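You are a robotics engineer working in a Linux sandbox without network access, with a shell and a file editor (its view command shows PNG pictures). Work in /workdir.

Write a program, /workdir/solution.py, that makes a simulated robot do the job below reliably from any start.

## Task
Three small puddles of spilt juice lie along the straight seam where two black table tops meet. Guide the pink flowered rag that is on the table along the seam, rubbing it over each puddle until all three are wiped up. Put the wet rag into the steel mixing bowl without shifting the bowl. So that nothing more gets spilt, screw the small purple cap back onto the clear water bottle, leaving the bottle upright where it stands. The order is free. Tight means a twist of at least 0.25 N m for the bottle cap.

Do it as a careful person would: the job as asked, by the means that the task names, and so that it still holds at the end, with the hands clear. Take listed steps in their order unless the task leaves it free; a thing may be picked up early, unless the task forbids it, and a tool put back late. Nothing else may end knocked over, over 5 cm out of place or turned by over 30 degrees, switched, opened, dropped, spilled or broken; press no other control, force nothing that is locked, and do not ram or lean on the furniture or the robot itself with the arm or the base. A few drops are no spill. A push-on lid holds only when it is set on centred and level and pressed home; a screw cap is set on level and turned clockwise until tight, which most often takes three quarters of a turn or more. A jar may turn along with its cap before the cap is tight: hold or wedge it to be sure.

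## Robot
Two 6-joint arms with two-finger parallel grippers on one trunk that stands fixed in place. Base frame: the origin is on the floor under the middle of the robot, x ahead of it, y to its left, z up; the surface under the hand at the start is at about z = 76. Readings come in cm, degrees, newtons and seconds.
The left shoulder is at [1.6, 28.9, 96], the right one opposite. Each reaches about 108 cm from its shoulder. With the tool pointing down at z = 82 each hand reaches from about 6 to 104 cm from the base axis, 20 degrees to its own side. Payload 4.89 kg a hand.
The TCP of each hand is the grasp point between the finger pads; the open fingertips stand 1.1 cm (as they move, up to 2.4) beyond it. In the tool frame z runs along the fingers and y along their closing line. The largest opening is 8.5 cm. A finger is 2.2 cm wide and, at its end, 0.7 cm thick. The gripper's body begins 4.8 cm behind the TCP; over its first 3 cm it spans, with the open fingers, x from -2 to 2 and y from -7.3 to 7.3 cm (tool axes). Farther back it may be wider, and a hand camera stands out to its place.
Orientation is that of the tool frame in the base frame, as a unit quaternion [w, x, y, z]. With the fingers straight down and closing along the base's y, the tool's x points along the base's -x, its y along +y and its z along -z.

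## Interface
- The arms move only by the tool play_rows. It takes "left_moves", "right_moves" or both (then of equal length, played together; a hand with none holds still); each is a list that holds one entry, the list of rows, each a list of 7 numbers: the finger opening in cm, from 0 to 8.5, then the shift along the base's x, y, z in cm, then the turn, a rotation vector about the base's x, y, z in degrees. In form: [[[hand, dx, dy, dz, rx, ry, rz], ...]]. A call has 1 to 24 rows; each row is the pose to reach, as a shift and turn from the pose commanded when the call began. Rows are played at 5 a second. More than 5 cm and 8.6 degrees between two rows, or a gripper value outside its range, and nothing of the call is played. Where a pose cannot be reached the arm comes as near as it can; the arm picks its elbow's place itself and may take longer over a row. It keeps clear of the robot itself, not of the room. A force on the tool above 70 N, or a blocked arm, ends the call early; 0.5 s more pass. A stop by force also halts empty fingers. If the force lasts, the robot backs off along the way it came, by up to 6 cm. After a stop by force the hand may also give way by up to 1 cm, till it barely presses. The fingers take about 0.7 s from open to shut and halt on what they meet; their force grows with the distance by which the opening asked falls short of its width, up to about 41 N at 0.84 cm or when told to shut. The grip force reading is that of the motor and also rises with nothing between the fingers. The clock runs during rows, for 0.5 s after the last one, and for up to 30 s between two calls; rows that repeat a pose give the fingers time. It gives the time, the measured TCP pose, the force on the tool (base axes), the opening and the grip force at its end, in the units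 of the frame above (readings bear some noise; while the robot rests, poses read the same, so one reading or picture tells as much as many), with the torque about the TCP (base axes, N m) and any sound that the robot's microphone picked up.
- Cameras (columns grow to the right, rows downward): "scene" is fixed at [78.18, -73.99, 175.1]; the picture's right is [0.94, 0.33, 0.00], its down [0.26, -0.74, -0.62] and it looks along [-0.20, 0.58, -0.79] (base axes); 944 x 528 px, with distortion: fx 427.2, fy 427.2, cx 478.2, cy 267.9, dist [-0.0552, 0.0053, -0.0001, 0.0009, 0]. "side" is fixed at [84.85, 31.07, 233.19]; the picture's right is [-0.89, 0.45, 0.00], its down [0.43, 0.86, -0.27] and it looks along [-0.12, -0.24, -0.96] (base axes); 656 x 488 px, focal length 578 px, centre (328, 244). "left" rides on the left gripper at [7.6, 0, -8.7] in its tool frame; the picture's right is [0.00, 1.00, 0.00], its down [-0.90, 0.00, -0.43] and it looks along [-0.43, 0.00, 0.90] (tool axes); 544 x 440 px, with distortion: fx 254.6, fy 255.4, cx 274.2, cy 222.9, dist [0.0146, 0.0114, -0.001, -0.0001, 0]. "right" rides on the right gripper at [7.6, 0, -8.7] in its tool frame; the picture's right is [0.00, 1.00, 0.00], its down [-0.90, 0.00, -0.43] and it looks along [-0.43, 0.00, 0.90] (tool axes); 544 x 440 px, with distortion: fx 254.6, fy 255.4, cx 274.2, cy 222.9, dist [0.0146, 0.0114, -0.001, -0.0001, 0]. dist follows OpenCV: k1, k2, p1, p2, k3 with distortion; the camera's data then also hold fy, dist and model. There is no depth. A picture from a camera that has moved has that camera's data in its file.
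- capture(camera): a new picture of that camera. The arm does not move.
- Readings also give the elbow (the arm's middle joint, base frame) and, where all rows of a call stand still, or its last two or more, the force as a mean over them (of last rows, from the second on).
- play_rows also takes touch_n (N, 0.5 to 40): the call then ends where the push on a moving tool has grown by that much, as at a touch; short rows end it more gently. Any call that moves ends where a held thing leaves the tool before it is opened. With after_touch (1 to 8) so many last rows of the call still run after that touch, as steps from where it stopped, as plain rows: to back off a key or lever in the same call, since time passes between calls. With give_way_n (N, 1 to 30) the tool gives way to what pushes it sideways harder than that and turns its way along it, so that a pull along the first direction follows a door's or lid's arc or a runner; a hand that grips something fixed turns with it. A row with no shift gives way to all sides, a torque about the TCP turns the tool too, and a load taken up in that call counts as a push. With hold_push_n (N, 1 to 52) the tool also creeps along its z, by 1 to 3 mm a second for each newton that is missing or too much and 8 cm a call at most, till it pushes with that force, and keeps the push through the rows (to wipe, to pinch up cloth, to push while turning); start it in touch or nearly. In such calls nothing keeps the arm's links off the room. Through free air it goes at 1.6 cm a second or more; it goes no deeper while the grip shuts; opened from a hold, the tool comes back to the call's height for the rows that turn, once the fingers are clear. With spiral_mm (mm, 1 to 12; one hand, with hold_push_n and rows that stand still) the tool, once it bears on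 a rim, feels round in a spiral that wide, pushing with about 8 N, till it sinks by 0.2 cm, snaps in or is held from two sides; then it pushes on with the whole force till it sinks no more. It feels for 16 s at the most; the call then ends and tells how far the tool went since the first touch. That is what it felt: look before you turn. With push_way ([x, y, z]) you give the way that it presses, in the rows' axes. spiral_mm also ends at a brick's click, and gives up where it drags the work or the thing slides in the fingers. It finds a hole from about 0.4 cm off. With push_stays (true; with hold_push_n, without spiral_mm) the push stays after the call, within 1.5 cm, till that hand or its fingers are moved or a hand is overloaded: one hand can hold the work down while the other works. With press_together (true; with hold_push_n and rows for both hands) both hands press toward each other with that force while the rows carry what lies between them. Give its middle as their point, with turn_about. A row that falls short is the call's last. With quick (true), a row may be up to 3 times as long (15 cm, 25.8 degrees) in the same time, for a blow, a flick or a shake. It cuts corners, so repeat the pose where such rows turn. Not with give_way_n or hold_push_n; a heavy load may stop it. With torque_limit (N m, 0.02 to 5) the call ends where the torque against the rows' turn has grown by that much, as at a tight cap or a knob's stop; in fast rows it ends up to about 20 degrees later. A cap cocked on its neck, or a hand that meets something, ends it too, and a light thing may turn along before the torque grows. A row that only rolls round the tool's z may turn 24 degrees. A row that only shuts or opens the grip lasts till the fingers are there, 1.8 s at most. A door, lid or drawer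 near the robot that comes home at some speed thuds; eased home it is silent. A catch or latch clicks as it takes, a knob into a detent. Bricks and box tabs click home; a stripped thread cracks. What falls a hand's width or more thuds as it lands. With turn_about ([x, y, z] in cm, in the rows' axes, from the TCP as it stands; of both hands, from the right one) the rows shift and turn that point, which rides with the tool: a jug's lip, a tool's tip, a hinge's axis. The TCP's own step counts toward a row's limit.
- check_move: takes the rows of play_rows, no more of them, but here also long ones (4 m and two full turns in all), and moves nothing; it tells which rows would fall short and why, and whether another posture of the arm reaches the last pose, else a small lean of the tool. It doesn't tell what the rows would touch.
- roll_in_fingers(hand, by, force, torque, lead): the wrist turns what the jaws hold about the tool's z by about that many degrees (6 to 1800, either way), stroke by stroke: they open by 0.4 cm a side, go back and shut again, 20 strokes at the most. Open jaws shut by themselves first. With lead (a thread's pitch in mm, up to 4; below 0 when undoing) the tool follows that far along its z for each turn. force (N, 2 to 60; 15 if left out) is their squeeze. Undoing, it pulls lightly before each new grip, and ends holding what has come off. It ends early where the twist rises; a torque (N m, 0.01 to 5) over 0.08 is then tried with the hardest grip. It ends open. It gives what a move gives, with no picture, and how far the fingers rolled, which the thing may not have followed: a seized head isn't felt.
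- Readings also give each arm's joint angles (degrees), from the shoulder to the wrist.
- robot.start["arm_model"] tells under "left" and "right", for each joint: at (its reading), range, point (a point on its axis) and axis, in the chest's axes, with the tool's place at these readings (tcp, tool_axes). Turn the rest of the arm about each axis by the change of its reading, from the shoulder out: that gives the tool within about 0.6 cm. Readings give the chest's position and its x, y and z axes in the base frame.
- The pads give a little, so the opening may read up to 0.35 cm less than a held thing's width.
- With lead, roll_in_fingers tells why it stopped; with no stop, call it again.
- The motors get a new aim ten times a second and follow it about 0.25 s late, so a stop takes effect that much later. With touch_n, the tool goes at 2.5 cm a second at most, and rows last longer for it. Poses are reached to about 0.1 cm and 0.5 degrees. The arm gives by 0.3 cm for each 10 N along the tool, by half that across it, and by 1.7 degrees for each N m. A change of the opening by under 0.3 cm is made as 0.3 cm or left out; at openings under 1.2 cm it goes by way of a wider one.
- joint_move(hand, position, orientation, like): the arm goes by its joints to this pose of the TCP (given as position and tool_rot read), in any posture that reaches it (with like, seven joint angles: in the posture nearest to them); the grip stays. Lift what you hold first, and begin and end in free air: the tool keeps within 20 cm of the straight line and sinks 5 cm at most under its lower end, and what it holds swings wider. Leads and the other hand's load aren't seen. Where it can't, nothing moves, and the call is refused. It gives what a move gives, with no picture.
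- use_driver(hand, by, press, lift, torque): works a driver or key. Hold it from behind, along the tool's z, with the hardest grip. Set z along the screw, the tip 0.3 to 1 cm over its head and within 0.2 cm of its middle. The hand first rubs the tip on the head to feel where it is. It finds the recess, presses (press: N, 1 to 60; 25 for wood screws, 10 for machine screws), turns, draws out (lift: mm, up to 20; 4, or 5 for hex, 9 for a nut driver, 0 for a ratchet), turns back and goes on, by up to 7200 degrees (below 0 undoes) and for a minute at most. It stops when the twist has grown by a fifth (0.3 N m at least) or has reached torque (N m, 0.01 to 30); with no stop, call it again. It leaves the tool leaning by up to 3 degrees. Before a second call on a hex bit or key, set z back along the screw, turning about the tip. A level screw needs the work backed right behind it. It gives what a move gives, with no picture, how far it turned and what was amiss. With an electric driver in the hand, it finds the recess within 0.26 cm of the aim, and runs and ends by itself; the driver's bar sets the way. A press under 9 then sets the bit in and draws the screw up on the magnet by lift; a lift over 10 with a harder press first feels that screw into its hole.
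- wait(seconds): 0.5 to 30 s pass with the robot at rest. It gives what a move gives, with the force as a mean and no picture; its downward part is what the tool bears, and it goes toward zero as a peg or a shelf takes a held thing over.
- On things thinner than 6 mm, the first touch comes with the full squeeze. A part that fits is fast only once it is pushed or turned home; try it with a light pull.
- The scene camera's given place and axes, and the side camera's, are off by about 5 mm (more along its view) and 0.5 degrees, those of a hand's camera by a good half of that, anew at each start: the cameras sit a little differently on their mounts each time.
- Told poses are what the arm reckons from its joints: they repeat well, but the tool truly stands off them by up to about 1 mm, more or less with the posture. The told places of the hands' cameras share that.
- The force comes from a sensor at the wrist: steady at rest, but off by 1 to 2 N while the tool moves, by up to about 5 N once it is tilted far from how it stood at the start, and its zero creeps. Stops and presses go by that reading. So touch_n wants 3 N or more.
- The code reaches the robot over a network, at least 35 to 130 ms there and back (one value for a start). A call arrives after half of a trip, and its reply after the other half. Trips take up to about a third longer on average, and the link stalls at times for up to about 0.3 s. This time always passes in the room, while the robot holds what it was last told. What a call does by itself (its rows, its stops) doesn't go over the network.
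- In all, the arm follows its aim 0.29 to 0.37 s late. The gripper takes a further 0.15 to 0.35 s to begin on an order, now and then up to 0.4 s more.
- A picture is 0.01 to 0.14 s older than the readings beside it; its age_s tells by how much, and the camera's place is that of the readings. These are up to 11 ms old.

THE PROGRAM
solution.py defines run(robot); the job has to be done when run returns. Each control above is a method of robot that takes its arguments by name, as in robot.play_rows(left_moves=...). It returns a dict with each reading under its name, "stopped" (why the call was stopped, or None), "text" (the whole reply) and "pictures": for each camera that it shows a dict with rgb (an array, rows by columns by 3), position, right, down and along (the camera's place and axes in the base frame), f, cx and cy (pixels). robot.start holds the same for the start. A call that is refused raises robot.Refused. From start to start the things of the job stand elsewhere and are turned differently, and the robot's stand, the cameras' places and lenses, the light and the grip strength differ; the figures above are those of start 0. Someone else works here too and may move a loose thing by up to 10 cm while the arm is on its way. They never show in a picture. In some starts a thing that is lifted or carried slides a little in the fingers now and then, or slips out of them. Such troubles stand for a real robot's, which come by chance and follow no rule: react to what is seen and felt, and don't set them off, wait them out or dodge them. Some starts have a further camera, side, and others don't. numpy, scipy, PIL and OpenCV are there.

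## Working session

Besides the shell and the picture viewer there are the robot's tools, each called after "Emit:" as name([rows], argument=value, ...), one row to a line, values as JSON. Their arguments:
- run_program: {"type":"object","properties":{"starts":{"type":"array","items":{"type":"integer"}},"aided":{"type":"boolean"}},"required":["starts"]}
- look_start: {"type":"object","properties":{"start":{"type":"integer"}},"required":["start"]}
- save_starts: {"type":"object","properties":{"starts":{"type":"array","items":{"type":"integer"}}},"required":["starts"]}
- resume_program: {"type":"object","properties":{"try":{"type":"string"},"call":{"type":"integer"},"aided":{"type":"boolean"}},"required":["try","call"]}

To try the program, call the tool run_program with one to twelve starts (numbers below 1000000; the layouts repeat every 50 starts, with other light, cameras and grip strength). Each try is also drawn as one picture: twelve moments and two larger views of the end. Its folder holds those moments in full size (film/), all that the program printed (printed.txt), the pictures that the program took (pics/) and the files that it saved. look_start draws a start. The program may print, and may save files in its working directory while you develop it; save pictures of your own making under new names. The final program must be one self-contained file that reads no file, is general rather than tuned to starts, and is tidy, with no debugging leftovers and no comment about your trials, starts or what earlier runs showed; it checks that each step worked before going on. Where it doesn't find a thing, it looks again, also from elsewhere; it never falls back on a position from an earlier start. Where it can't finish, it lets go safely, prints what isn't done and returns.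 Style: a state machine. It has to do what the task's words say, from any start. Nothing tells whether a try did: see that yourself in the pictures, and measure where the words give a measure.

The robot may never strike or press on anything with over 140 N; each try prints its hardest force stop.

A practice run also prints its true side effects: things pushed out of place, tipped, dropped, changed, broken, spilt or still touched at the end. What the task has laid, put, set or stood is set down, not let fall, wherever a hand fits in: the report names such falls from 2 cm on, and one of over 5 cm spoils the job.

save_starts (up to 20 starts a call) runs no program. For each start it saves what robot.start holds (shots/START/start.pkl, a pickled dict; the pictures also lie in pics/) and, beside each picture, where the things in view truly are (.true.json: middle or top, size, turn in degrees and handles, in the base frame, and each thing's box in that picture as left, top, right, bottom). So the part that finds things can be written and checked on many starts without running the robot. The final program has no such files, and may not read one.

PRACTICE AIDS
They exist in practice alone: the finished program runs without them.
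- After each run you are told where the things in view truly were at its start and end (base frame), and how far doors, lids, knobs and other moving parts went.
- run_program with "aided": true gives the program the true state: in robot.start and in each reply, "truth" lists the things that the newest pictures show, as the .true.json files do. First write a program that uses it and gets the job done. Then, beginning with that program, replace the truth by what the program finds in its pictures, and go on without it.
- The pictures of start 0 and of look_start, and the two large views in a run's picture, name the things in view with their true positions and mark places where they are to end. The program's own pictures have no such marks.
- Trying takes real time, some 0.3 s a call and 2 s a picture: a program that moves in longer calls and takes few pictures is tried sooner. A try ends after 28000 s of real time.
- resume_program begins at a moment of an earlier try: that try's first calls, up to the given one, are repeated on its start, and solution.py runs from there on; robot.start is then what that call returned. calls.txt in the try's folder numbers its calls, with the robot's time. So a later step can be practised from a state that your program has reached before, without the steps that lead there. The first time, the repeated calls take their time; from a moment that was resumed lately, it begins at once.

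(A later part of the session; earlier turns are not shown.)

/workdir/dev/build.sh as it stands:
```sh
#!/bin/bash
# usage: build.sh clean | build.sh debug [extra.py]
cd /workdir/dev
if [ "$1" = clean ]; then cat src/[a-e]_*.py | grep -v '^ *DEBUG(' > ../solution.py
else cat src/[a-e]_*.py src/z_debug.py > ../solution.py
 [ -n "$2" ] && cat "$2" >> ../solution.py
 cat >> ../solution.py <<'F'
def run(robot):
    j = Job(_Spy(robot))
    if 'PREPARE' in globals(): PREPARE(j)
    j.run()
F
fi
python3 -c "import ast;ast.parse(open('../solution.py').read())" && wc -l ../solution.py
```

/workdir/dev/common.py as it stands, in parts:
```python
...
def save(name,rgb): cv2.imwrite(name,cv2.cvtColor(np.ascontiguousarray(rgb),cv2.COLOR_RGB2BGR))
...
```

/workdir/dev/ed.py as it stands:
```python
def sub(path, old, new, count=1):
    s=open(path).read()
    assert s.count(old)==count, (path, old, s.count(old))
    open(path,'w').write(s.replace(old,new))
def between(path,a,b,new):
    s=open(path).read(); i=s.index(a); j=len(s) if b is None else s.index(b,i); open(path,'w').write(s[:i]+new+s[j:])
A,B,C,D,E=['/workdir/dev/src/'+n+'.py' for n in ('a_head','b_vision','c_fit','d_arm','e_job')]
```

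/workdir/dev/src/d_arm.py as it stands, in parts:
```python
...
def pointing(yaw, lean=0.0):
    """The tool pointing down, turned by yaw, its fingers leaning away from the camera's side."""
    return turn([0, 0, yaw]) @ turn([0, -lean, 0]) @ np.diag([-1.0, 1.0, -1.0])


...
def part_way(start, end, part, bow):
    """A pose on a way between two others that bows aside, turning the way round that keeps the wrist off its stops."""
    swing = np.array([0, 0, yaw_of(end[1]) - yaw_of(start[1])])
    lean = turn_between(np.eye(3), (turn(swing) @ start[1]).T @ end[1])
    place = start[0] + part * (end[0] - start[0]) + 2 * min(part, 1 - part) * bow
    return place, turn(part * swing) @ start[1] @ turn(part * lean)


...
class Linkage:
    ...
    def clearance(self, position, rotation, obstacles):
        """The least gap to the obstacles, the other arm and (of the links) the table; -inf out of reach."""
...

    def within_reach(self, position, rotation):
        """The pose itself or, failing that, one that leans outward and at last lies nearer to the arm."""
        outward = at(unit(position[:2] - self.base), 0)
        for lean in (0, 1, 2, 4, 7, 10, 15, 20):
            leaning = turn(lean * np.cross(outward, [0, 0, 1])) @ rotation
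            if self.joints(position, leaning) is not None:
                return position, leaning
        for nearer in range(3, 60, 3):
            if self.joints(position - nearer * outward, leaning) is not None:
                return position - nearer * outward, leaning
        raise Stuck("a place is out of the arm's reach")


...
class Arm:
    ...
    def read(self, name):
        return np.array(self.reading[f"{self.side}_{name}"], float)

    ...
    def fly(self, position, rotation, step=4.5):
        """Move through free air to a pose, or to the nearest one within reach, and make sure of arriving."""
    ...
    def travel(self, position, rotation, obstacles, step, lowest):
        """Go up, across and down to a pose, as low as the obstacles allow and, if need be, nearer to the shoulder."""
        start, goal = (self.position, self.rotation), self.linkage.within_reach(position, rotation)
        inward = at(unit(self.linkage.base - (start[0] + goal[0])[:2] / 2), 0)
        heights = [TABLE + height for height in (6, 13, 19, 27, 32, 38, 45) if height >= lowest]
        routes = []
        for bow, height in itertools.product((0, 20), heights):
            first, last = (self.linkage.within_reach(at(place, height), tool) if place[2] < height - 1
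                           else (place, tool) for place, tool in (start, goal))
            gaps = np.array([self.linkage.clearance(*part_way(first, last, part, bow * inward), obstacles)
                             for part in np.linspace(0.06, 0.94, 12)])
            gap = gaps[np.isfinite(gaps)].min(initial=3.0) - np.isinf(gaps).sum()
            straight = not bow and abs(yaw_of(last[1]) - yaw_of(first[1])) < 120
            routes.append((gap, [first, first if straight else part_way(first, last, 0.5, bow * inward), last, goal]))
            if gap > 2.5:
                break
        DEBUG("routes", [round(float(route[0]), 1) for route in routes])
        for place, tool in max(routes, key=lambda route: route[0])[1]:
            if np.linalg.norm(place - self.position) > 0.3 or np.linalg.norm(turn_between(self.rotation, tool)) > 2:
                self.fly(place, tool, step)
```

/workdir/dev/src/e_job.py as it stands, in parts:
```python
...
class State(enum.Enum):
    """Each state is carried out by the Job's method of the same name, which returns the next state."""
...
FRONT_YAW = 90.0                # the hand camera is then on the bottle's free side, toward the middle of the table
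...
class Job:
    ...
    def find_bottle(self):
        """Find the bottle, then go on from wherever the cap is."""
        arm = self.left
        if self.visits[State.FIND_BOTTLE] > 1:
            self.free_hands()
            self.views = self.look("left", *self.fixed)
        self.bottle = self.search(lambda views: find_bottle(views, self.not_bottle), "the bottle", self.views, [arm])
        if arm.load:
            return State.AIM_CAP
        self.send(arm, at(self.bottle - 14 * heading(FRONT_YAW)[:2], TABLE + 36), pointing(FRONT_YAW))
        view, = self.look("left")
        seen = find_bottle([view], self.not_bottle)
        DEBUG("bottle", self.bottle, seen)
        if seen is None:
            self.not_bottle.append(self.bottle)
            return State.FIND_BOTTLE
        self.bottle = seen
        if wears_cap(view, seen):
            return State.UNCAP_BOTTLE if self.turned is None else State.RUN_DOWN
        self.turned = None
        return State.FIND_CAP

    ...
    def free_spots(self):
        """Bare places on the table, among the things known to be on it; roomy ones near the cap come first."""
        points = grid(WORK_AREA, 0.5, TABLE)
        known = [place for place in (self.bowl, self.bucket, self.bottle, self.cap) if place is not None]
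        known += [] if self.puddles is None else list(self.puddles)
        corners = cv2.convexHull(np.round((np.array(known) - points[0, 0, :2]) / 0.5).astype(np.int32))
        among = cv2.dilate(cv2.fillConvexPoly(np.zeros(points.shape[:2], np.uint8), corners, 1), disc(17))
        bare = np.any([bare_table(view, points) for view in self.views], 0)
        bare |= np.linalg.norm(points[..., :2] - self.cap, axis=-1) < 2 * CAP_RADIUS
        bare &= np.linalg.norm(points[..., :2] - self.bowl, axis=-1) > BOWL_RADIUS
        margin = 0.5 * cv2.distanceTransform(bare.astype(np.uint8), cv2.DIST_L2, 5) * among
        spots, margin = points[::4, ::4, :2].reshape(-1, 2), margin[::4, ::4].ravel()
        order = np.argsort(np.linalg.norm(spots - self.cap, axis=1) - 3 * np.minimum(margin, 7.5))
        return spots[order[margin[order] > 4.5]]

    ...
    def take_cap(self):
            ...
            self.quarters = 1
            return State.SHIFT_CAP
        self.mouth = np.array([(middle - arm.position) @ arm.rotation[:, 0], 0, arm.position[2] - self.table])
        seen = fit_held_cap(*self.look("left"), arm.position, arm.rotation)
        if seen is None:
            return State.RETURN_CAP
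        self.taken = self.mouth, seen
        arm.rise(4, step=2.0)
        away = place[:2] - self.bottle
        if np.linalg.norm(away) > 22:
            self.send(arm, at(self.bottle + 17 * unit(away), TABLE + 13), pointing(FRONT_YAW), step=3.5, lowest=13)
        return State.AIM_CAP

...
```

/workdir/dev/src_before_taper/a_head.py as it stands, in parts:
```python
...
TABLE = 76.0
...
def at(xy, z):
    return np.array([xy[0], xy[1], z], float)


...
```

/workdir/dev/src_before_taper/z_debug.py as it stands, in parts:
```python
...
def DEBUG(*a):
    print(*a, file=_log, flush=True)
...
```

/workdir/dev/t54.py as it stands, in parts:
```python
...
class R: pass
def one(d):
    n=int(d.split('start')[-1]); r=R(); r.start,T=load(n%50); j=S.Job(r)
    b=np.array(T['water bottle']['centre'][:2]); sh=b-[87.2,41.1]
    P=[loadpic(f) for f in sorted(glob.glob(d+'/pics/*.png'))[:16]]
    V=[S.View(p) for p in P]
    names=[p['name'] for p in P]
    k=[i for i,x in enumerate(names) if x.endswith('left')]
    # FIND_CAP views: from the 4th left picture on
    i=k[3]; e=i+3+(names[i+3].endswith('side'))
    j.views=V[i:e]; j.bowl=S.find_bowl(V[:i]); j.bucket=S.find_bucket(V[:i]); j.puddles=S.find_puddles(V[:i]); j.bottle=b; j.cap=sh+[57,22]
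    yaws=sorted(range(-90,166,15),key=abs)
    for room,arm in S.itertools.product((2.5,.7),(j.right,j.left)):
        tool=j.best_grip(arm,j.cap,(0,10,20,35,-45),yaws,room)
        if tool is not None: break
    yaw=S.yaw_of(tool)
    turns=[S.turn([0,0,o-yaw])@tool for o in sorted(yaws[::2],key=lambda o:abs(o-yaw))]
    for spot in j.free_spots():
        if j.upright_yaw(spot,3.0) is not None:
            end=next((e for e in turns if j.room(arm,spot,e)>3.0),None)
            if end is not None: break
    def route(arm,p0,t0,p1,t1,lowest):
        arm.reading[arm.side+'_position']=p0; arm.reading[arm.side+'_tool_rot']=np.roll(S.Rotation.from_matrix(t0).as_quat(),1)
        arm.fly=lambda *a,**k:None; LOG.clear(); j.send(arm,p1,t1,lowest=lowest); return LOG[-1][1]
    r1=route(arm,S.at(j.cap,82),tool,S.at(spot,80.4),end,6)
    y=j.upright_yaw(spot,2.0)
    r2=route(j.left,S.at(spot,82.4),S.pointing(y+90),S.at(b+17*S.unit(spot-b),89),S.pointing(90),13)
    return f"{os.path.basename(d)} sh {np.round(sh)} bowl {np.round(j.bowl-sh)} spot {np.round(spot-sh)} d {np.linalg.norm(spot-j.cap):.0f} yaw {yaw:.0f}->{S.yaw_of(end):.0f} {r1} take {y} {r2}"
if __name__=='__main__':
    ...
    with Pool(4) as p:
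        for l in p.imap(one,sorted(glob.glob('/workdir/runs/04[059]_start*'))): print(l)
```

```bash
cd /workdir/dev && python3 - <<'F'
from ed import *
sub(D,'''    def within_reach(self, position, rotation):
''','''    def least_gap(self, start, end, obstacles, bow=0.0):
        """The least clearance on the way between two poses, less 1 for each part of it that is out of reach."""
        gaps = np.array([self.clearance(*part_way(start, end, part, bow), obstacles)
                         for part in np.linspace(0.06, 0.94, 12)])
        return gaps[np.isfinite(gaps)].min(initial=3.0) - np.isinf(gaps).sum()

    def within_reach(self, position, rotation):
''')
between(D,'''            gaps = np.array([self.linkage.clearance(*part_way(first, last''','''            straight = not bow''','''            gap = self.linkage.least_gap(first, last, obstacles, bow * inward)
''')
sub(D,"            if gap > 2.5:\n","            if gap > (1.8 if self.load else 2.5):\n")
between(E,'''        away = place[:2] - self.bottle
''','''        return State.AIM_CAP

    def return_cap''','''        low = (at(place, TABLE + 13), arm.rotation), (at(self.bottle - 12, TABLE + 13), pointing(FRONT_YAW))
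        DEBUG("low way", arm.linkage.least_gap(*low, self.obstacles))
        if np.linalg.norm(place[:2] - self.bottle) > 25 and arm.linkage.least_gap(*low, self.obstacles) > 1.8:
            for pose in low:
                arm.fly(*pose, step=3.5)
''')
sub(E,"known = [place for place in (self.bowl, self.bucket, self.bottle, self.cap) if place is not None]","known = [place for place in (self.bowl, self.bucket, self.bottle) if place is not None]")
F
./build.sh debug; awk 'length>120{print FILENAME": "FNR}' src/[a-e]*.py
python3 - <<'F'
s=open('/workdir/dev/t54.py').read()
i=s.index("    r2=route("); k=s.index("    return f")
s=s[:i]+"    low=(S.at(spot,89),S.pointing(y+90)),(S.at(b-12,89),S.pointing(90)); r2=round(float(j.left.linkage.least_gap(*low,j.obstacles)),1),round(float(j.left.linkage.clearance(*low[1],j.obstacles)),1),route(j.left,*low[1],S.at(b-[0,4],103),S.pointing(90),27)\n"+s[k:]
s=s.replace("lowest):\n","lowest):\n        arm.load=1\n").replace("04[059]_start*","0[45][0159]_start*").replace("sorted(glob.glob('/workdir/runs/0[45][0159]_start*'))","[d for d in sorted(glob.glob('/workdir/runs/*_start*')) if d[14:17] in ('040','045','049','051')]")
open('/workdir/dev/t54.py','w').write(s)
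F
python3 t54.py
```

```text
1448 ../solution.py
040_start50 sh [ 0. -5.] bowl [61. -6.] spot [47. 14.] d 13 yaw -0->-0 [3.0] take -45 (3.0, 3.7, [1.5, 3.0])
040_start51 sh [0. 0.] bowl [63. -6.] spot [51. 13.] d 11 yaw -0->-0 [3.0] take -45 (3.0, 3.6, [1.5, 3.0])
040_start52 sh [0. 0.] bowl [63. -8.] spot [49. 13.] d 12 yaw -0->-0 [3.0] take 0 (3.0, 3.4, [1.5, 3.0])
040_start53 sh [-5. -5.] bowl [59. -7.] spot [46. 12.] d 15 yaw -0->-0 [3.0] take -45 (3.0, 3.6, [1.5, 3.0])
040_start54 sh [0. 0.] bowl [ 71. -11.] spot [55. 11.] d 11 yaw -0->-0 [3.0] take 0 (3.0, 3.4, [1.5, 3.0])
040_start55 sh [0. 0.] bowl [ 66. -12.] spot [55. 11.] d 11 yaw -0->-0 [3.0] take 0 (3.0, 3.4, [1.5, 3.0])
040_start56 sh [5. 0.] bowl [61. -0.] spot [44. 19.] d 13 yaw -45->0 [3.0] take 0 (3.0, 3.7, [1.6, 3.0])
040_start57 sh [0. 5.] bowl [57. -9.] spot [51. 14.] d 10 yaw -0->-0 [3.0] take -45 (3.0, 3.6, [1.5, 3.0])
040_start58 sh [5. 5.] bowl [60. -5.] spot [48. 20.] d 9 yaw -0->-0 [3.0] take 0 (3.0, 3.6, [1.5, 3.0])
040_start59 sh [5. 5.] bowl [56. -5.] spot [48. 20.] d 9 yaw -0->-0 [3.0] take 0 (3.0, 3.6, [1.5, 3.0])
040_start60 sh [ 5. -5.] bowl [62. -4.] spot [46. 14.] d 14 yaw -0->-0 [3.0] take 0 (3.0, 3.8, [1.6, 3.0])
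040_start61 sh [ 0. -5.] bowl [ 51. -10.] spot [63. 10.] d 13 yaw -0->-0 [3.0] take -90 (3.0, 3.8, [1.5, 3.0])
045_start62 sh [5. 0.] bowl [54. -2.] spot [44. 23.] d 13 yaw 15->15 [3.0] take 0 (3.0, 3.9, [1.6, 3.0])
045_start63 sh [5. 0.] bowl [65. -9.] spot [56. 11.] d 11 yaw -0->-0 [3.0] take -45 (3.0, 3.7, [1.6, 3.0])
045_start64 sh [-5. -5.] bowl [ 71. -13.] spot [56. 10.] d 12 yaw -0->-0 [3.0] take 0 (3.0, 3.8, [1.5, 3.0])
045_start65 sh [5. 0.] bowl [58.  1.] spot [44. 21.] d 13 yaw -60->-0 [3.0] take 0 (3.0, 3.8, [1.6, 3.0])
045_start66 sh [0. 0.] bowl [ 59. -15.] spot [53. 11.] d 12 yaw -0->-0 [3.0] take 0 (3.0, 3.7, [1.5, 3.0])
045_start67 sh [5. 0.] bowl [56. -8.] spot [48. 15.] d 11 yaw -0->-0 [3.0] take -45 (3.0, 3.5, [1.6, 3.0])
045_start68 sh [0. 5.] bowl [51. -2.] spot [47. 20.] d 10 yaw -0->-0 [2.8] take -45 (3.0, 3.7, [1.5, 3.0])
045_start69 sh [0. 5.] bowl [66. -6.] spot [53. 14.] d 9 yaw -0->-0 [3.0] take -45 (3.0, 3.5, [1.5, 3.0])
045_start70 sh [-5. -5.] bowl [ 56. -13.] spot [56. 10.] d 12 yaw -0->-0 [3.0] take -90 (3.0, 3.9, [1.5, 3.0])
045_start71 sh [5. 0.] bowl [52. -2.] spot [72. 13.] d 17 yaw 15->-0 [3.0] take -90 (3.0, 3.8, [1.6, 3.0])
045_start72 sh [0. 5.] bowl [ 69. -12.] spot [53. 14.] d 9 yaw -0->-0 [3.0] take 0 (3.0, 3.5, [1.5, 3.0])
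045_start73 sh [-5.  0.] bowl [ 63. -11.] spot [54. 11.] d 11 yaw -0->-0 [3.0] take -45 (3.0, 3.6, [1.5, 3.0])
049_start74 sh [ 0. -5.] bowl [59. -7.] spot [45. 14.] d 14 yaw -0->-0 [3.0] take 0 (3.0, 3.5, [1.5, 3.0])
049_start75 sh [ 5. -5.] bowl [ 52. -10.] spot [48. 12.] d 13 yaw -0->-0 [3.0] take -45 (3.0, 3.5, [1.6, 3.0])
049_start76 sh [ 0. -5.] bowl [60. -1.] spot [45. 14.] d 14 yaw -45->0 [3.0] take -45 (3.0, 3.6, [1.5, 3.0])
049_start77 sh [0. 5.] bowl [ 64. -15.] spot [49. 16.] d 10 yaw -0->-0 [3.0] take 0 (3.0, 3.4, [1.5, 3.0])
049_start78 sh [5. 0.] bowl [54. -1.] spot [78. -1.] d 31 yaw -60->45 [-1.7, 1.1, 3.0] take 45 (3.0, 3.8, [1.6, 3.0])
049_start79 sh [0. 5.] bowl [64. -3.] spot [49. 16.] d 10 yaw -0->-0 [3.0] take 0 (3.0, 3.5, [1.5, 3.0])
049_start80 sh [5. 0.] bowl [ 60. -10.] spot [52. 13.] d 10 yaw -0->-0 [3.0] take -45 (3.0, 3.5, [1.6, 3.0])
049_start81 sh [ 5. -5.] bowl [ 57. -10.] spot [48. 14.] d 12 yaw -0->-0 [3.0] take -45 (3.0, 4.0, [1.6, 3.0])
049_start82 sh [0. 0.] bowl [58. -8.] spot [49. 13.] d 12 yaw -0->-0 [3.0] take -45 (3.0, 3.6, [1.5, 3.0])
049_start83 sh [-5.  0.] bowl [54. -3.] spot [74. 13.] d 19 yaw 15->-0 [3.0] take -90 (3.0, 3.6, [1.5, 3.0])
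049_start84 sh [ 5. -5.] bowl [ 62. -13.] spot [56. 10.] d 12 yaw -0->-0 [3.0] take -45 (3.0, 3.9, [1.6, 3.0])
049_start85 sh [ 5. -5.] bowl [65. -4.] spot [48. 12.] d 13 yaw -0->-0 [3.0] take 0 (3.0, 4.0, [1.6, 3.0])
051_start100 sh [ 0. -5.] bowl [60. -6.] spot [47. 14.] d 13 yaw -0->-0 [3.0] take 0 (3.0, 3.8, [1.5, 3.0])
051_start106 sh [5. 0.] bowl [62.  1.] spot [46. 19.] d 11 yaw -45->0 [3.0] take 0 (3.0, 3.7, [1.6, 3.0])
051_start112 sh [5. 0.] bowl [54. -2.] spot [46. 19.] d 11 yaw 15->15 [2.7] take -45 (3.0, 3.7, [1.6, 3.0])
051_start115 sh [5. 0.] bowl [59.  1.] spot [46. 19.] d 11 yaw -60->-0 [2.5] take -45 (3.0, 3.5, [1.6, 3.0])
051_start121 sh [5. 0.] bowl [51. -2.] spot [44. 19.] d 13 yaw -0->-0 [2.4] take -45 (3.0, 3.6, [1.6, 3.0])
051_start124 sh [ 0. -5.] bowl [59. -6.] spot [47. 14.] d 13 yaw -0->-0 [3.0] take -45 (3.0, 3.6, [1.5, 3.0])
051_start126 sh [ 0. -5.] bowl [60. -1.] spot [45. 14.] d 14 yaw -45->0 [2.9] take -90 (3.0, 3.7, [1.5, 3.0])
051_start128 sh [5. 0.] bowl [54. -1.] spot [80. -1.] d 33 yaw -45->30 [-1.0, 1.7, 3.0] take 45 (3.0, 3.4, [1.6, 3.0])
051_start133 sh [-5.  0.] bowl [54. -3.] spot [44. 17.] d 14 yaw -0->-0 [2.5] take -45 (3.0, 3.8, [1.5, 3.0])
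051_start136 sh [ 0. -5.] bowl [63. -5.] spot [49. 12.] d 13 yaw -0->-0 [2.9] take -45 (3.0, 3.6, [1.5, 3.0])
051_start137 sh [5. 0.] bowl [48. -4.] spot [44. 21.] d 13 yaw -0->-0 [3.0] take -45 (3.0, 3.6, [1.6, 3.0])
051_start138 sh [0. 5.] bowl [51. -4.] spot [47. 22.] d 10 yaw -0->-0 [3.0] take 0 (3.0, 3.7, [1.5, 3.0])
```

```bash
cd /workdir/dev && python3 - <<'F'
from ed import *
between(E,'''        low = (at(place, TABLE + 13), arm.rotation)''','''        return State.AIM_CAP

    def return_cap''','''        low_way = [(at(place, TABLE + 13), arm.rotation), (at(self.bottle - [12, 12], TABLE + 13), pointing(FRONT_YAW))]
        if np.linalg.norm(place[:2] - self.bottle) > 25 and arm.linkage.least_gap(*low_way, self.obstacles) > 1.8:
            for pose in low_way:
                arm.fly(*pose, step=3.5)
''')
F
./build.sh clean; cd ..; awk 'length>120{print FILENAME": "FNR}' solution.py; grep -c DEBUG solution.py; cp solution.py dev/solution_052.py
```

```text
1388 ../solution.py
0
```

Emit:
run_program(starts=[86,87,88,89,90,91,92,93,94,95,96,97])

```text
start 86: the program ran to its end; ended at 319 s after 197 calls; force stops 0; side effects: none; picture: runs/052_start86/film.png
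truly, at the start (base frame, cm): spare flowered rag middle [91.3, -47.1, 76.7], its own corners [[92.7, -32.9, 76.1], [85.5, -47.9, 76.2], [89.2, -60.9, 76.2], [94.5, -45.6, 78.5]], 41% lying open; steel mixing bowl middle [62.7, -9.4, 82.2], turned -85.0 degrees; water bottle middle [87.2, 36.1, 87.8], turned 38.0 degrees; bucket lid middle [55.6, 45.3, 103.8], turned 90.0 degrees
truly, at the end (base frame, cm): spare flowered rag middle [62.3, -8.8, 78.9], its own corners [[62.5, -14.7, 77.5], [60.9, -16.0, 77.8], [62.9, -6.3, 76.5], [64.5, -5.5, 76.5]], 14% lying open; steel mixing bowl middle [62.7, -9.4, 82.2], turned -85.0 degrees; water bottle middle [87.2, 35.9, 87.8], turned 40.0 degrees; bucket lid middle [55.6, 45.3, 103.8], turned 90.0 degrees; birthday candle pack middle [76.7, 15.8, 76.9], turned 90.0 degrees; torn wrapper middle [82.1, 6.3, 76.0], its own corners [[84.1, 2.7, 76.0], [82.9, 10.4, 76.0], [80.1, 10.0, 76.1], [81.3, 2.3, 76.0]], 100% lying open; red bucket middle [55.6, 45.3, 88.8], turned 90.0 degrees
truly, parts that move: carton lid turns from 0 (shut) to 115 (open) degrees: -0 at the start, -0 to -0 on the way, -0 at the end
Something slipped out of the fingers at SHIFT_CAP; looking for it.
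After 259 degrees the cap withstands a twist of 0.33 N m.
The job is done.

start 87: the program ran to its end; ended at 267 s after 157 calls; force stops 0; side effects: none; picture: runs/052_start87/film.png
truly, at the start (base frame, cm): spare flowered rag middle [96.3, -42.1, 76.7], its own corners [[97.7, -27.9, 76.1], [90.5, -42.9, 76.2], [94.2, -55.9, 76.2], [99.5, -40.6, 78.5]], 41% lying open; steel mixing bowl middle [53.1, -3.7, 82.2], turned 83.0 degrees; water bottle middle [92.2, 41.1, 87.8], turned 38.0 degrees; bucket lid middle [60.6, 50.3, 103.8], turned 90.0 degrees
truly, at the end (base frame, cm): spare flowered rag middle [52.7, -3.1, 78.8], its own corners [[50.5, -7.3, 76.5], [50.9, -10.1, 77.8], [57.2, -2.0, 76.5], [52.5, 0.5, 76.4]], 14% lying open; steel mixing bowl middle [53.1, -3.7, 82.2], turned 83.0 degrees; water bottle middle [92.1, 41.2, 87.8], turned 29.0 degrees; bucket lid middle [60.6, 50.3, 103.8], turned 90.0 degrees; red bucket middle [60.6, 50.3, 88.8], turned 90.0 degrees
truly, parts that move: carton lid turns from 0 (shut) to 115 (open) degrees: -0 at the start, -0 to -0 on the way, -0 at the end
After 269 degrees the cap withstands a twist of 0.33 N m.
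The job is done.

start 88: the program ran to its end; ended at 277 s after 164 calls; force stops 0; side effects: none; picture: runs/052_start88/film.png
truly, at the start (base frame, cm): spare flowered rag middle [91.3, -37.1, 76.7], its own corners [[92.7, -22.9, 76.1], [85.5, -37.9, 76.2], [89.2, -50.9, 76.2], [94.5, -35.6, 78.5]], 41% lying open; steel mixing bowl middle [51.5, 1.1, 82.2], turned 20.0 degrees; water bottle middle [87.2, 46.1, 87.8], turned 38.0 degrees; bucket lid middle [55.6, 55.3, 103.8], turned 90.0 degrees; bottle cap middle [57.0, 27.0, 76.7], turned 90.0 degrees
truly, at the end (base frame, cm): spare flowered rag middle [51.8, 1.0, 78.6], its own corners [[50.6, -2.2, 76.5], [48.8, -7.1, 80.9], [55.0, 1.6, 76.5], [53.3, 6.4, 77.3]], 16% lying open; steel mixing bowl middle [51.5, 1.1, 82.2], turned 20.0 degrees; water bottle middle [87.2, 46.1, 87.8], turned 39.0 degrees; bucket lid middle [55.6, 55.3, 103.8], turned 90.0 degrees; red bucket middle [55.6, 55.3, 88.8], turned 90.0 degrees
truly, parts that move: carton lid turns from 0 (shut) to 115 (open) degrees: -0 at the start, -0 to -0 on the way, -0 at the end; glaze pail handle turns from 0 (shut) to 236 (open) degrees: -0 at the start, -0 to -0 on the way, -0 at the end
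After 262 degrees the cap withstands a twist of 0.33 N m.
The job is done.

start 89: the program ran to its end; ended at 269 s after 165 calls; force stops 0; side effects: none; picture: runs/052_start89/film.png
truly, at the start (base frame, cm): spare flowered rag middle [91.3, -37.1, 76.7], its own corners [[92.7, -22.9, 76.1], [85.5, -37.9, 76.2], [89.2, -50.9, 76.2], [94.5, -35.6, 78.5]], 41% lying open; steel mixing bowl middle [50.3, 5.0, 82.2], turned -3.0 degrees; water bottle middle [87.2, 46.1, 87.8], turned 38.0 degrees; bucket lid middle [55.6, 55.3, 103.8], turned 90.0 degrees
truly, at the end (base frame, cm): spare flowered rag middle [49.5, 6.6, 78.9], its own corners [[46.9, -0.1, 77.1], [53.2, 2.0, 76.4], [50.0, 4.7, 76.5], [50.4, 10.8, 78.4]], 17% lying open; steel mixing bowl middle [50.3, 5.0, 82.2], turned -3.0 degrees; water bottle middle [87.2, 46.0, 87.8], turned 41.0 degrees; bucket lid middle [55.6, 55.3, 103.8], turned 90.0 degrees; red bucket middle [55.6, 55.3, 88.8], turned 90.0 degrees
truly, parts that move: carton lid turns from 0 (shut) to 115 (open) degrees: -0 at the start, -0 to -0 on the way, -0 at the end
After 260 degrees the cap withstands a twist of 0.33 N m.
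The job is done.

start 90: the program ran to its end; ended at 292 s after 179 calls; force stops 0; side effects: none; picture: runs/052_start90/film.png
truly, at the start (base frame, cm): spare flowered rag middle [96.3, -37.1, 76.7], its own corners [[97.7, -22.9, 76.1], [90.5, -37.9, 76.2], [94.2, -50.9, 76.2], [99.5, -35.6, 78.5]], 41% lying open; steel mixing bowl middle [57.6, 2.0, 82.2], turned 6.0 degrees; water bottle middle [92.2, 46.1, 87.8], turned 38.0 degrees
truly, at the end (base frame, cm): spare flowered rag middle [56.2, 2.3, 79.1], its own corners [[56.5, -3.9, 77.0], [55.2, -4.8, 78.5], [58.4, 1.9, 76.4], [55.3, 9.4, 80.1]], 14% lying open; steel mixing bowl middle [57.6, 2.0, 82.2], turned 6.0 degrees; water bottle middle [92.3, 46.0, 87.8], turned 40.0 degrees; bucket lid middle [60.6, 55.3, 103.8], turned 90.0 degrees
truly, parts that move: carton lid turns from 0 (shut) to 115 (open) degrees: -0 at the start, -0 to -0 on the way, -0 at the end
After 260 degrees the cap withstands a twist of 0.33 N m.
The job is done.

start 91: the program ran to its end; ended at 265 s after 152 calls; force stops 0; side effects: none; picture: runs/052_start91/film.png
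truly, at the start (base frame, cm): spare flowered rag middle [96.3, -47.1, 76.7], its own corners [[97.7, -32.9, 76.1], [90.5, -47.9, 76.2], [94.2, -60.9, 76.2], [99.5, -45.6, 78.5]], 41% lying open; steel mixing bowl middle [61.6, -9.0, 82.2], turned 64.0 degrees; water bottle middle [92.2, 36.1, 87.8], turned 38.0 degrees; bucket lid middle [60.6, 45.3, 103.8], turned 90.0 degrees; bottle cap middle [62.0, 17.0, 76.7], turned 90.0 degrees; red bucket middle [60.6, 45.3, 88.8], turned 90.0 degrees
truly, at the end (base frame, cm): spare flowered rag middle [61.4, -8.5, 78.6], its own corners [[61.1, -14.6, 76.8], [61.1, -17.4, 79.8], [63.8, -6.6, 76.5], [62.2, -3.3, 78.3]], 18% lying open; steel mixing bowl middle [61.6, -9.0, 82.2], turned 64.0 degrees; water bottle middle [92.3, 35.9, 87.8], turned 40.0 degrees; bucket lid middle [60.6, 45.3, 103.8], turned 90.0 degrees; birthday candle pack middle [81.7, 15.8, 76.9], turned 90.0 degrees; red bucket middle [60.6, 45.3, 88.8], turned 90.0 degrees; torn wrapper middle [87.1, 6.3, 76.0], its own corners [[89.1, 2.7, 76.0], [87.9, 10.4, 76.0], [85.1, 10.0, 76.1], [86.3, 2.3, 76.0]], 100% lying open
truly, parts that move: carton lid turns from 0 (shut) to 115 (open) degrees: -0 at the start, -0 to -0 on the way, -0 at the end; glaze pail handle turns from 0 (shut) to 236 (open) degrees: -0 at the start, -0 to -0 on the way, -0 at the end
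After 258 degrees the cap withstands a twist of 0.33 N m.
The job is done.

start 92: the program ran to its end; ended at 262 s after 151 calls; force stops 0; side effects: none; picture: runs/052_start92/film.png
truly, at the start (base frame, cm): spare flowered rag middle [91.3, -42.1, 76.7], its own corners [[92.7, -27.9, 76.1], [85.5, -42.9, 76.2], [89.2, -55.9, 76.2], [94.5, -40.6, 78.5]], 41% lying open; steel mixing bowl middle [65.6, -11.5, 82.2], turned 6.0 degrees; water bottle middle [87.2, 41.1, 87.8], turned 38.0 degrees; bucket lid middle [55.6, 50.3, 103.8], turned 90.0 degrees; bottle cap middle [57.0, 22.0, 76.7], turned 90.0 degrees
truly, at the end (base frame, cm): spare flowered rag middle [65.3, -11.4, 78.8], its own corners [[63.2, -16.9, 76.8], [62.6, -13.4, 76.5], [67.6, -11.0, 76.5], [65.2, -5.7, 77.8]], 16% lying open; steel mixing bowl middle [65.6, -11.5, 82.2], turned 6.0 degrees; water bottle middle [87.4, 41.0, 87.8], turned 41.0 degrees; bucket lid middle [55.6, 50.3, 103.8], turned 90.0 degrees; torn wrapper middle [82.1, 11.3, 76.0], its own corners [[84.1, 7.7, 76.0], [82.9, 15.4, 76.0], [80.1, 15.0, 76.1], [81.3, 7.3, 76.0]], 100% lying open; red bucket middle [55.6, 50.3, 88.8], turned 90.0 degrees; birthday candle pack middle [76.7, 20.8, 76.9], turned 90.0 degrees; rear old tape scrap middle [94.5, 4.4, 79.0], turned 34.0 degrees
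truly, parts that move: carton lid turns from 0 (shut) to 115 (open) degrees: -0 at the start, -0 to -0 on the way, -0 at the end; glaze pail handle turns from 0 (shut) to 236 (open) degrees: -0 at the start, -0 to -0 on the way, -0 at the end
After 260 degrees the cap withstands a twist of 0.33 N m.
The job is done.

start 93: the program ran to its end; ended at 308 s after 197 calls; force stops 0; side effects: none; picture: runs/052_start93/film.png
truly, at the start (base frame, cm): spare flowered rag middle [96.3, -37.1, 76.7], its own corners [[97.7, -22.9, 76.1], [90.5, -37.9, 76.2], [94.2, -50.9, 76.2], [99.5, -35.6, 78.5]], 41% lying open; steel mixing bowl middle [58.6, -4.8, 82.2], turned -40.0 degrees; water bottle middle [92.2, 46.1, 87.8], turned 38.0 degrees
truly, at the end (base frame, cm): spare flowered rag middle [56.7, -5.3, 78.8], its own corners [[57.2, -11.3, 77.7], [54.5, -12.7, 80.8], [61.4, -5.2, 76.5], [53.0, 0.4, 78.6]], 17% lying open; steel mixing bowl middle [58.6, -4.8, 82.2], turned -40.0 degrees; water bottle middle [92.2, 46.0, 87.8], turned 40.0 degrees; bucket lid middle [60.6, 55.3, 103.8], turned 90.0 degrees
truly, parts that move: carton lid turns from 0 (shut) to 115 (open) degrees: -0 at the start, -0 to -0 on the way, -0 at the end
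After 258 degrees the cap withstands a twist of 0.33 N m.
The job is done.

start 94: the program ran to its end; ended at 261 s after 151 calls; force stops 0; side effects: none; picture: runs/052_start94/film.png
truly, at the start (base frame, cm): spare flowered rag middle [86.3, -47.1, 76.7], its own corners [[87.7, -32.9, 76.1], [80.5, -47.9, 76.2], [84.2, -60.9, 76.2], [89.5, -45.6, 78.5]], 41% lying open; steel mixing bowl middle [60.8, -15.2, 82.2], turned -91.0 degrees; water bottle middle [82.2, 36.1, 87.8], turned 38.0 degrees; bucket lid middle [50.6, 45.3, 103.8], turned 90.0 degrees; bottle cap middle [52.0, 17.0, 76.7], turned 90.0 degrees
truly, at the end (base frame, cm): spare flowered rag middle [60.6, -15.2, 78.8], its own corners [[57.5, -17.4, 76.4], [57.0, -19.7, 76.4], [63.1, -17.6, 76.4], [60.6, -10.7, 76.4]], 15% lying open; steel mixing bowl middle [60.8, -15.2, 82.2], turned -91.0 degrees; water bottle middle [82.2, 35.9, 87.8], turned 40.0 degrees; bucket lid middle [50.6, 45.3, 103.8], turned 90.0 degrees; red bucket middle [50.6, 45.3, 88.8], turned 90.0 degrees; torn wrapper middle [77.1, 6.3, 76.0], its own corners [[79.1, 2.7, 76.0], [77.9, 10.4, 76.0], [75.1, 10.0, 76.1], [76.3, 2.3, 76.0]], 100% lying open; birthday candle pack middle [71.7, 15.8, 76.9], turned 90.0 degrees; rear old tape scrap middle [89.5, -0.6, 79.0], turned 34.0 degrees
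truly, parts that move: carton lid turns from 0 (shut) to 115 (open) degrees: -0 at the start, -0 to -0 on the way, -0 at the end
After 257 degrees the cap withstands a twist of 0.33 N m.
The job is done.

start 95: the program ran to its end; ended at 332 s after 212 calls; force stops 0; side effects: none; picture: runs/052_start95/film.png
truly, at the start (base frame, cm): spare flowered rag middle [91.3, -42.1, 76.7], its own corners [[92.7, -27.9, 76.1], [85.5, -42.9, 76.2], [89.2, -55.9, 76.2], [94.5, -40.6, 78.5]], 41% lying open; steel mixing bowl middle [71.5, -11.3, 82.2], turned -109.0 degrees; water bottle middle [87.2, 41.1, 87.8], turned 38.0 degrees; bucket lid middle [55.6, 50.3, 103.8], turned 90.0 degrees
truly, at the end (base frame, cm): spare flowered rag middle [71.2, -11.3, 78.7], its own corners [[68.4, -17.3, 77.8], [70.1, -18.5, 78.6], [75.8, -10.0, 76.5], [70.1, -6.8, 76.5]], 17% lying open; steel mixing bowl middle [71.5, -11.3, 82.2], turned -109.0 degrees; water bottle middle [87.3, 41.1, 87.8], turned 40.0 degrees; bucket lid middle [55.6, 50.3, 103.8], turned 90.0 degrees; torn wrapper middle [82.1, 11.3, 76.0], its own corners [[84.1, 7.7, 76.0], [82.9, 15.4, 76.0], [80.1, 15.0, 76.1], [81.3, 7.3, 76.0]], 100% lying open; red bucket middle [55.6, 50.3, 88.8], turned 90.0 degrees; birthday candle pack middle [76.7, 20.9, 76.9], turned 90.0 degrees
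truly, parts that move: carton lid turns from 0 (shut) to 115 (open) degrees: -0 at the start, -0 to -0 on the way, -0 at the end
After 259 degrees the cap withstands a twist of 0.33 N m.
The job is done.

start 96: the program ran to its end; ended at 270 s after 157 calls; force stops 0; side effects: none; picture: runs/052_start96/film.png
truly, at the start (base frame, cm): spare flowered rag middle [91.3, -37.1, 76.7], its own corners [[92.7, -22.9, 76.1], [85.5, -37.9, 76.2], [89.2, -50.9, 76.2], [94.5, -35.6, 78.5]], 41% lying open; steel mixing bowl middle [69.8, -4.0, 82.2], turned 90.0 degrees; water bottle middle [87.2, 46.1, 87.8], turned 38.0 degrees
truly, at the end (base frame, cm): spare flowered rag middle [70.0, -4.0, 78.7], its own corners [[70.0, -10.6, 77.6], [68.2, -12.2, 80.0], [71.2, -3.7, 76.4], [69.8, 2.6, 80.0]], 14% lying open; steel mixing bowl middle [69.8, -4.0, 82.2], turned 90.0 degrees; water bottle middle [87.4, 46.0, 87.8], turned 40.0 degrees; bucket lid middle [55.6, 55.3, 103.8], turned 90.0 degrees; torn wrapper middle [82.1, 16.3, 76.0], its own corners [[84.1, 12.7, 76.0], [82.9, 20.4, 76.0], [80.1, 20.0, 76.1], [81.3, 12.3, 76.0]], 100% lying open; rear old tape scrap middle [94.5, 9.4, 79.0], turned 34.0 degrees; birthday candle pack middle [76.7, 25.8, 76.9], turned 90.0 degrees; red bucket middle [55.6, 55.3, 88.8], turned 90.0 degrees
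truly, parts that move: carton lid turns from 0 (shut) to 115 (open) degrees: -0 at the start, -0 to -0 on the way, -0 at the end
After 261 degrees the cap withstands a twist of 0.33 N m.
The job is done.

start 97: the program ran to its end; ended at 257 s after 153 calls; force stops 0; side effects: none; picture: runs/052_start97/film.png
truly, at the start (base frame, cm): spare flowered rag middle [91.3, -37.1, 76.7], its own corners [[92.7, -22.9, 76.1], [85.5, -37.9, 76.2], [89.2, -50.9, 76.2], [94.5, -35.6, 78.5]], 41% lying open; steel mixing bowl middle [56.5, -7.4, 82.2], turned -166.0 degrees; water bottle middle [87.2, 46.1, 87.8], turned 38.0 degrees; bucket lid middle [55.6, 55.3, 103.8], turned 90.0 degrees
truly, at the end (base frame, cm): spare flowered rag middle [55.7, -6.9, 78.8], its own corners [[53.5, -12.3, 76.4], [53.6, -12.4, 76.5], [58.6, -4.9, 76.5], [57.1, 0.4, 79.1]], 15% lying open; steel mixing bowl middle [56.5, -7.4, 82.2], turned -166.0 degrees; water bottle middle [87.4, 45.9, 87.8], turned 41.0 degrees; bucket lid middle [55.6, 55.3, 103.8], turned 90.0 degrees; red bucket middle [55.6, 55.3, 88.8], turned 90.0 degrees
truly, parts that move: carton lid turns from 0 (shut) to 115 (open) degrees: -0 at the start, -0 to -0 on the way, -0 at the end; glaze pail handle turns from 0 (shut) to 236 (open) degrees: -0 at the start, -0 to -0 on the way, -0 at the end
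After 259 degrees the cap withstands a twist of 0.33 N m.
The job is done.
```

```bash
cd /workdir && cmp solution.py dev/solution_052.py && echo same && ls runs | tail -20 && ls runs/052_start86 runs/052_start86/film
```

```text
same
051_start121
051_start124
051_start126
051_start128
051_start133
051_start136
051_start137
051_start138
052_start86
052_start87
052_start88
052_start89
052_start90
052_start91
052_start92
052_start93
052_start94
052_start95
052_start96
052_start97
runs/052_start86:
calls.txt
film
film.png
pics
printed.txt
solution.py

runs/052_start86/film:
00_0s.png
01_14s.png
02_32s.png
03_55s.png
04_73s.png
05_97s.png
06_124s.png
07_156s.png
08_194s.png
09_235s.png
10_288s.png
11_319s.png
```

View /workdir/runs/052_start86/film.png

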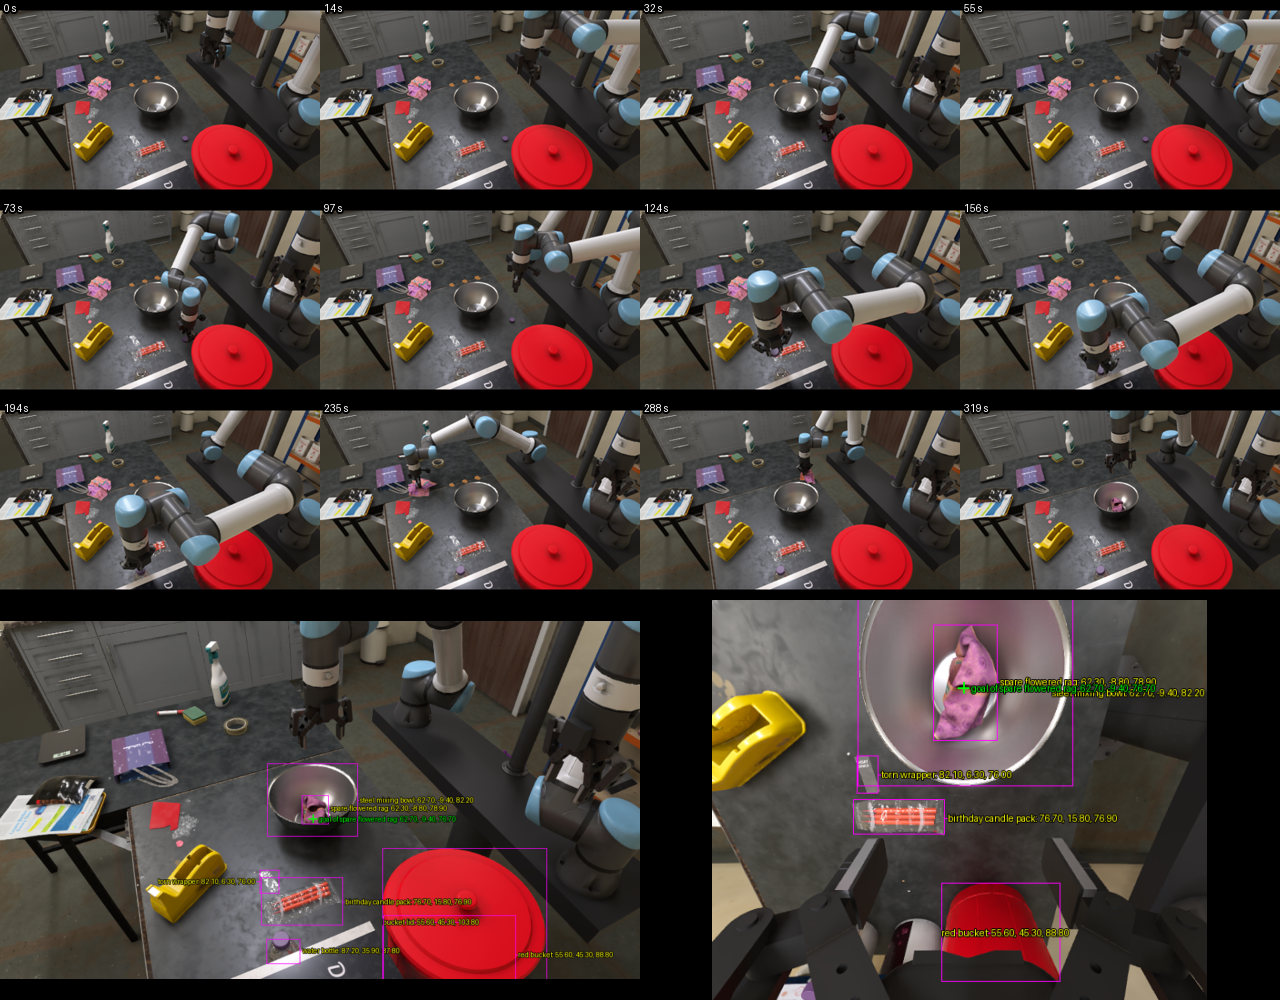

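```bash
cd /workdir && for s in 86 93 95 90; do echo == $s; cat runs/052_start$s/printed.txt; ls runs/052_start$s/pics | tail -8; done; python3 -c "
from PIL import Image
im=Image.open('runs/052_start86/film.png');print(im.size)
im=Image.open('runs/052_start86/film/11_319s.png');print(im.size)"
```

```text
== 86
Something slipped out of the fingers at SHIFT_CAP; looking for it.
After 259 degrees the cap withstands a twist of 0.33 N m.
The job is done.
218_right.json
218_right.png
219_scene.json
219_scene.png
225_right.json
225_right.png
226_scene.json
226_scene.png
== 93
After 258 degrees the cap withstands a twist of 0.33 N m.
The job is done.
218_right.json
218_right.png
219_scene.json
219_scene.png
226_right.json
226_right.png
227_scene.json
227_scene.png
== 95
After 259 degrees the cap withstands a twist of 0.33 N m.
The job is done.
236_right.json
236_right.png
237_scene.json
237_scene.png
243_right.json
243_right.png
244_scene.json
244_scene.png
== 90
After 260 degrees the cap withstands a twist of 0.33 N m.
The job is done.
200_right.json
200_right.png
201_scene.json
201_scene.png
208_right.json
208_right.png
209_scene.json
209_scene.png
(1280, 1000)
(640, 400)
```

```bash
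cd /workdir && cat > dev/sheet.py <<'E'
import sys,glob,os
from PIL import Image, ImageDraw
def sheet(dirs,out):
    W,H=760,428
    S=Image.new('RGB',(2*W,len(dirs)*H))
    for i,d in enumerate(dirs):
        p=sorted(glob.glob(d+'/pics/*_scene.png'))
        for j,f in enumerate((p[0],p[-1])):
            im=Image.open(f).convert('RGB'); im.thumbnail((W,H))
            S.paste(im,(j*W,i*H))
            ImageDraw.Draw(S).text((j*W+4,i*H+4),f,fill='yellow')
    S.save(out)
ds=sorted(glob.glob('runs/%s_start*'%sys.argv[1]))
for k in range(0,len(ds),3):
    sheet(ds[k:k+3],'dev/sheet_%s_%d.png'%(sys.argv[1],k//3))
E
python3 dev/sheet.py 052; ls dev/sheet_052*
```

```text
dev/sheet_052_0.png
dev/sheet_052_1.png
dev/sheet_052_2.png
dev/sheet_052_3.png
```

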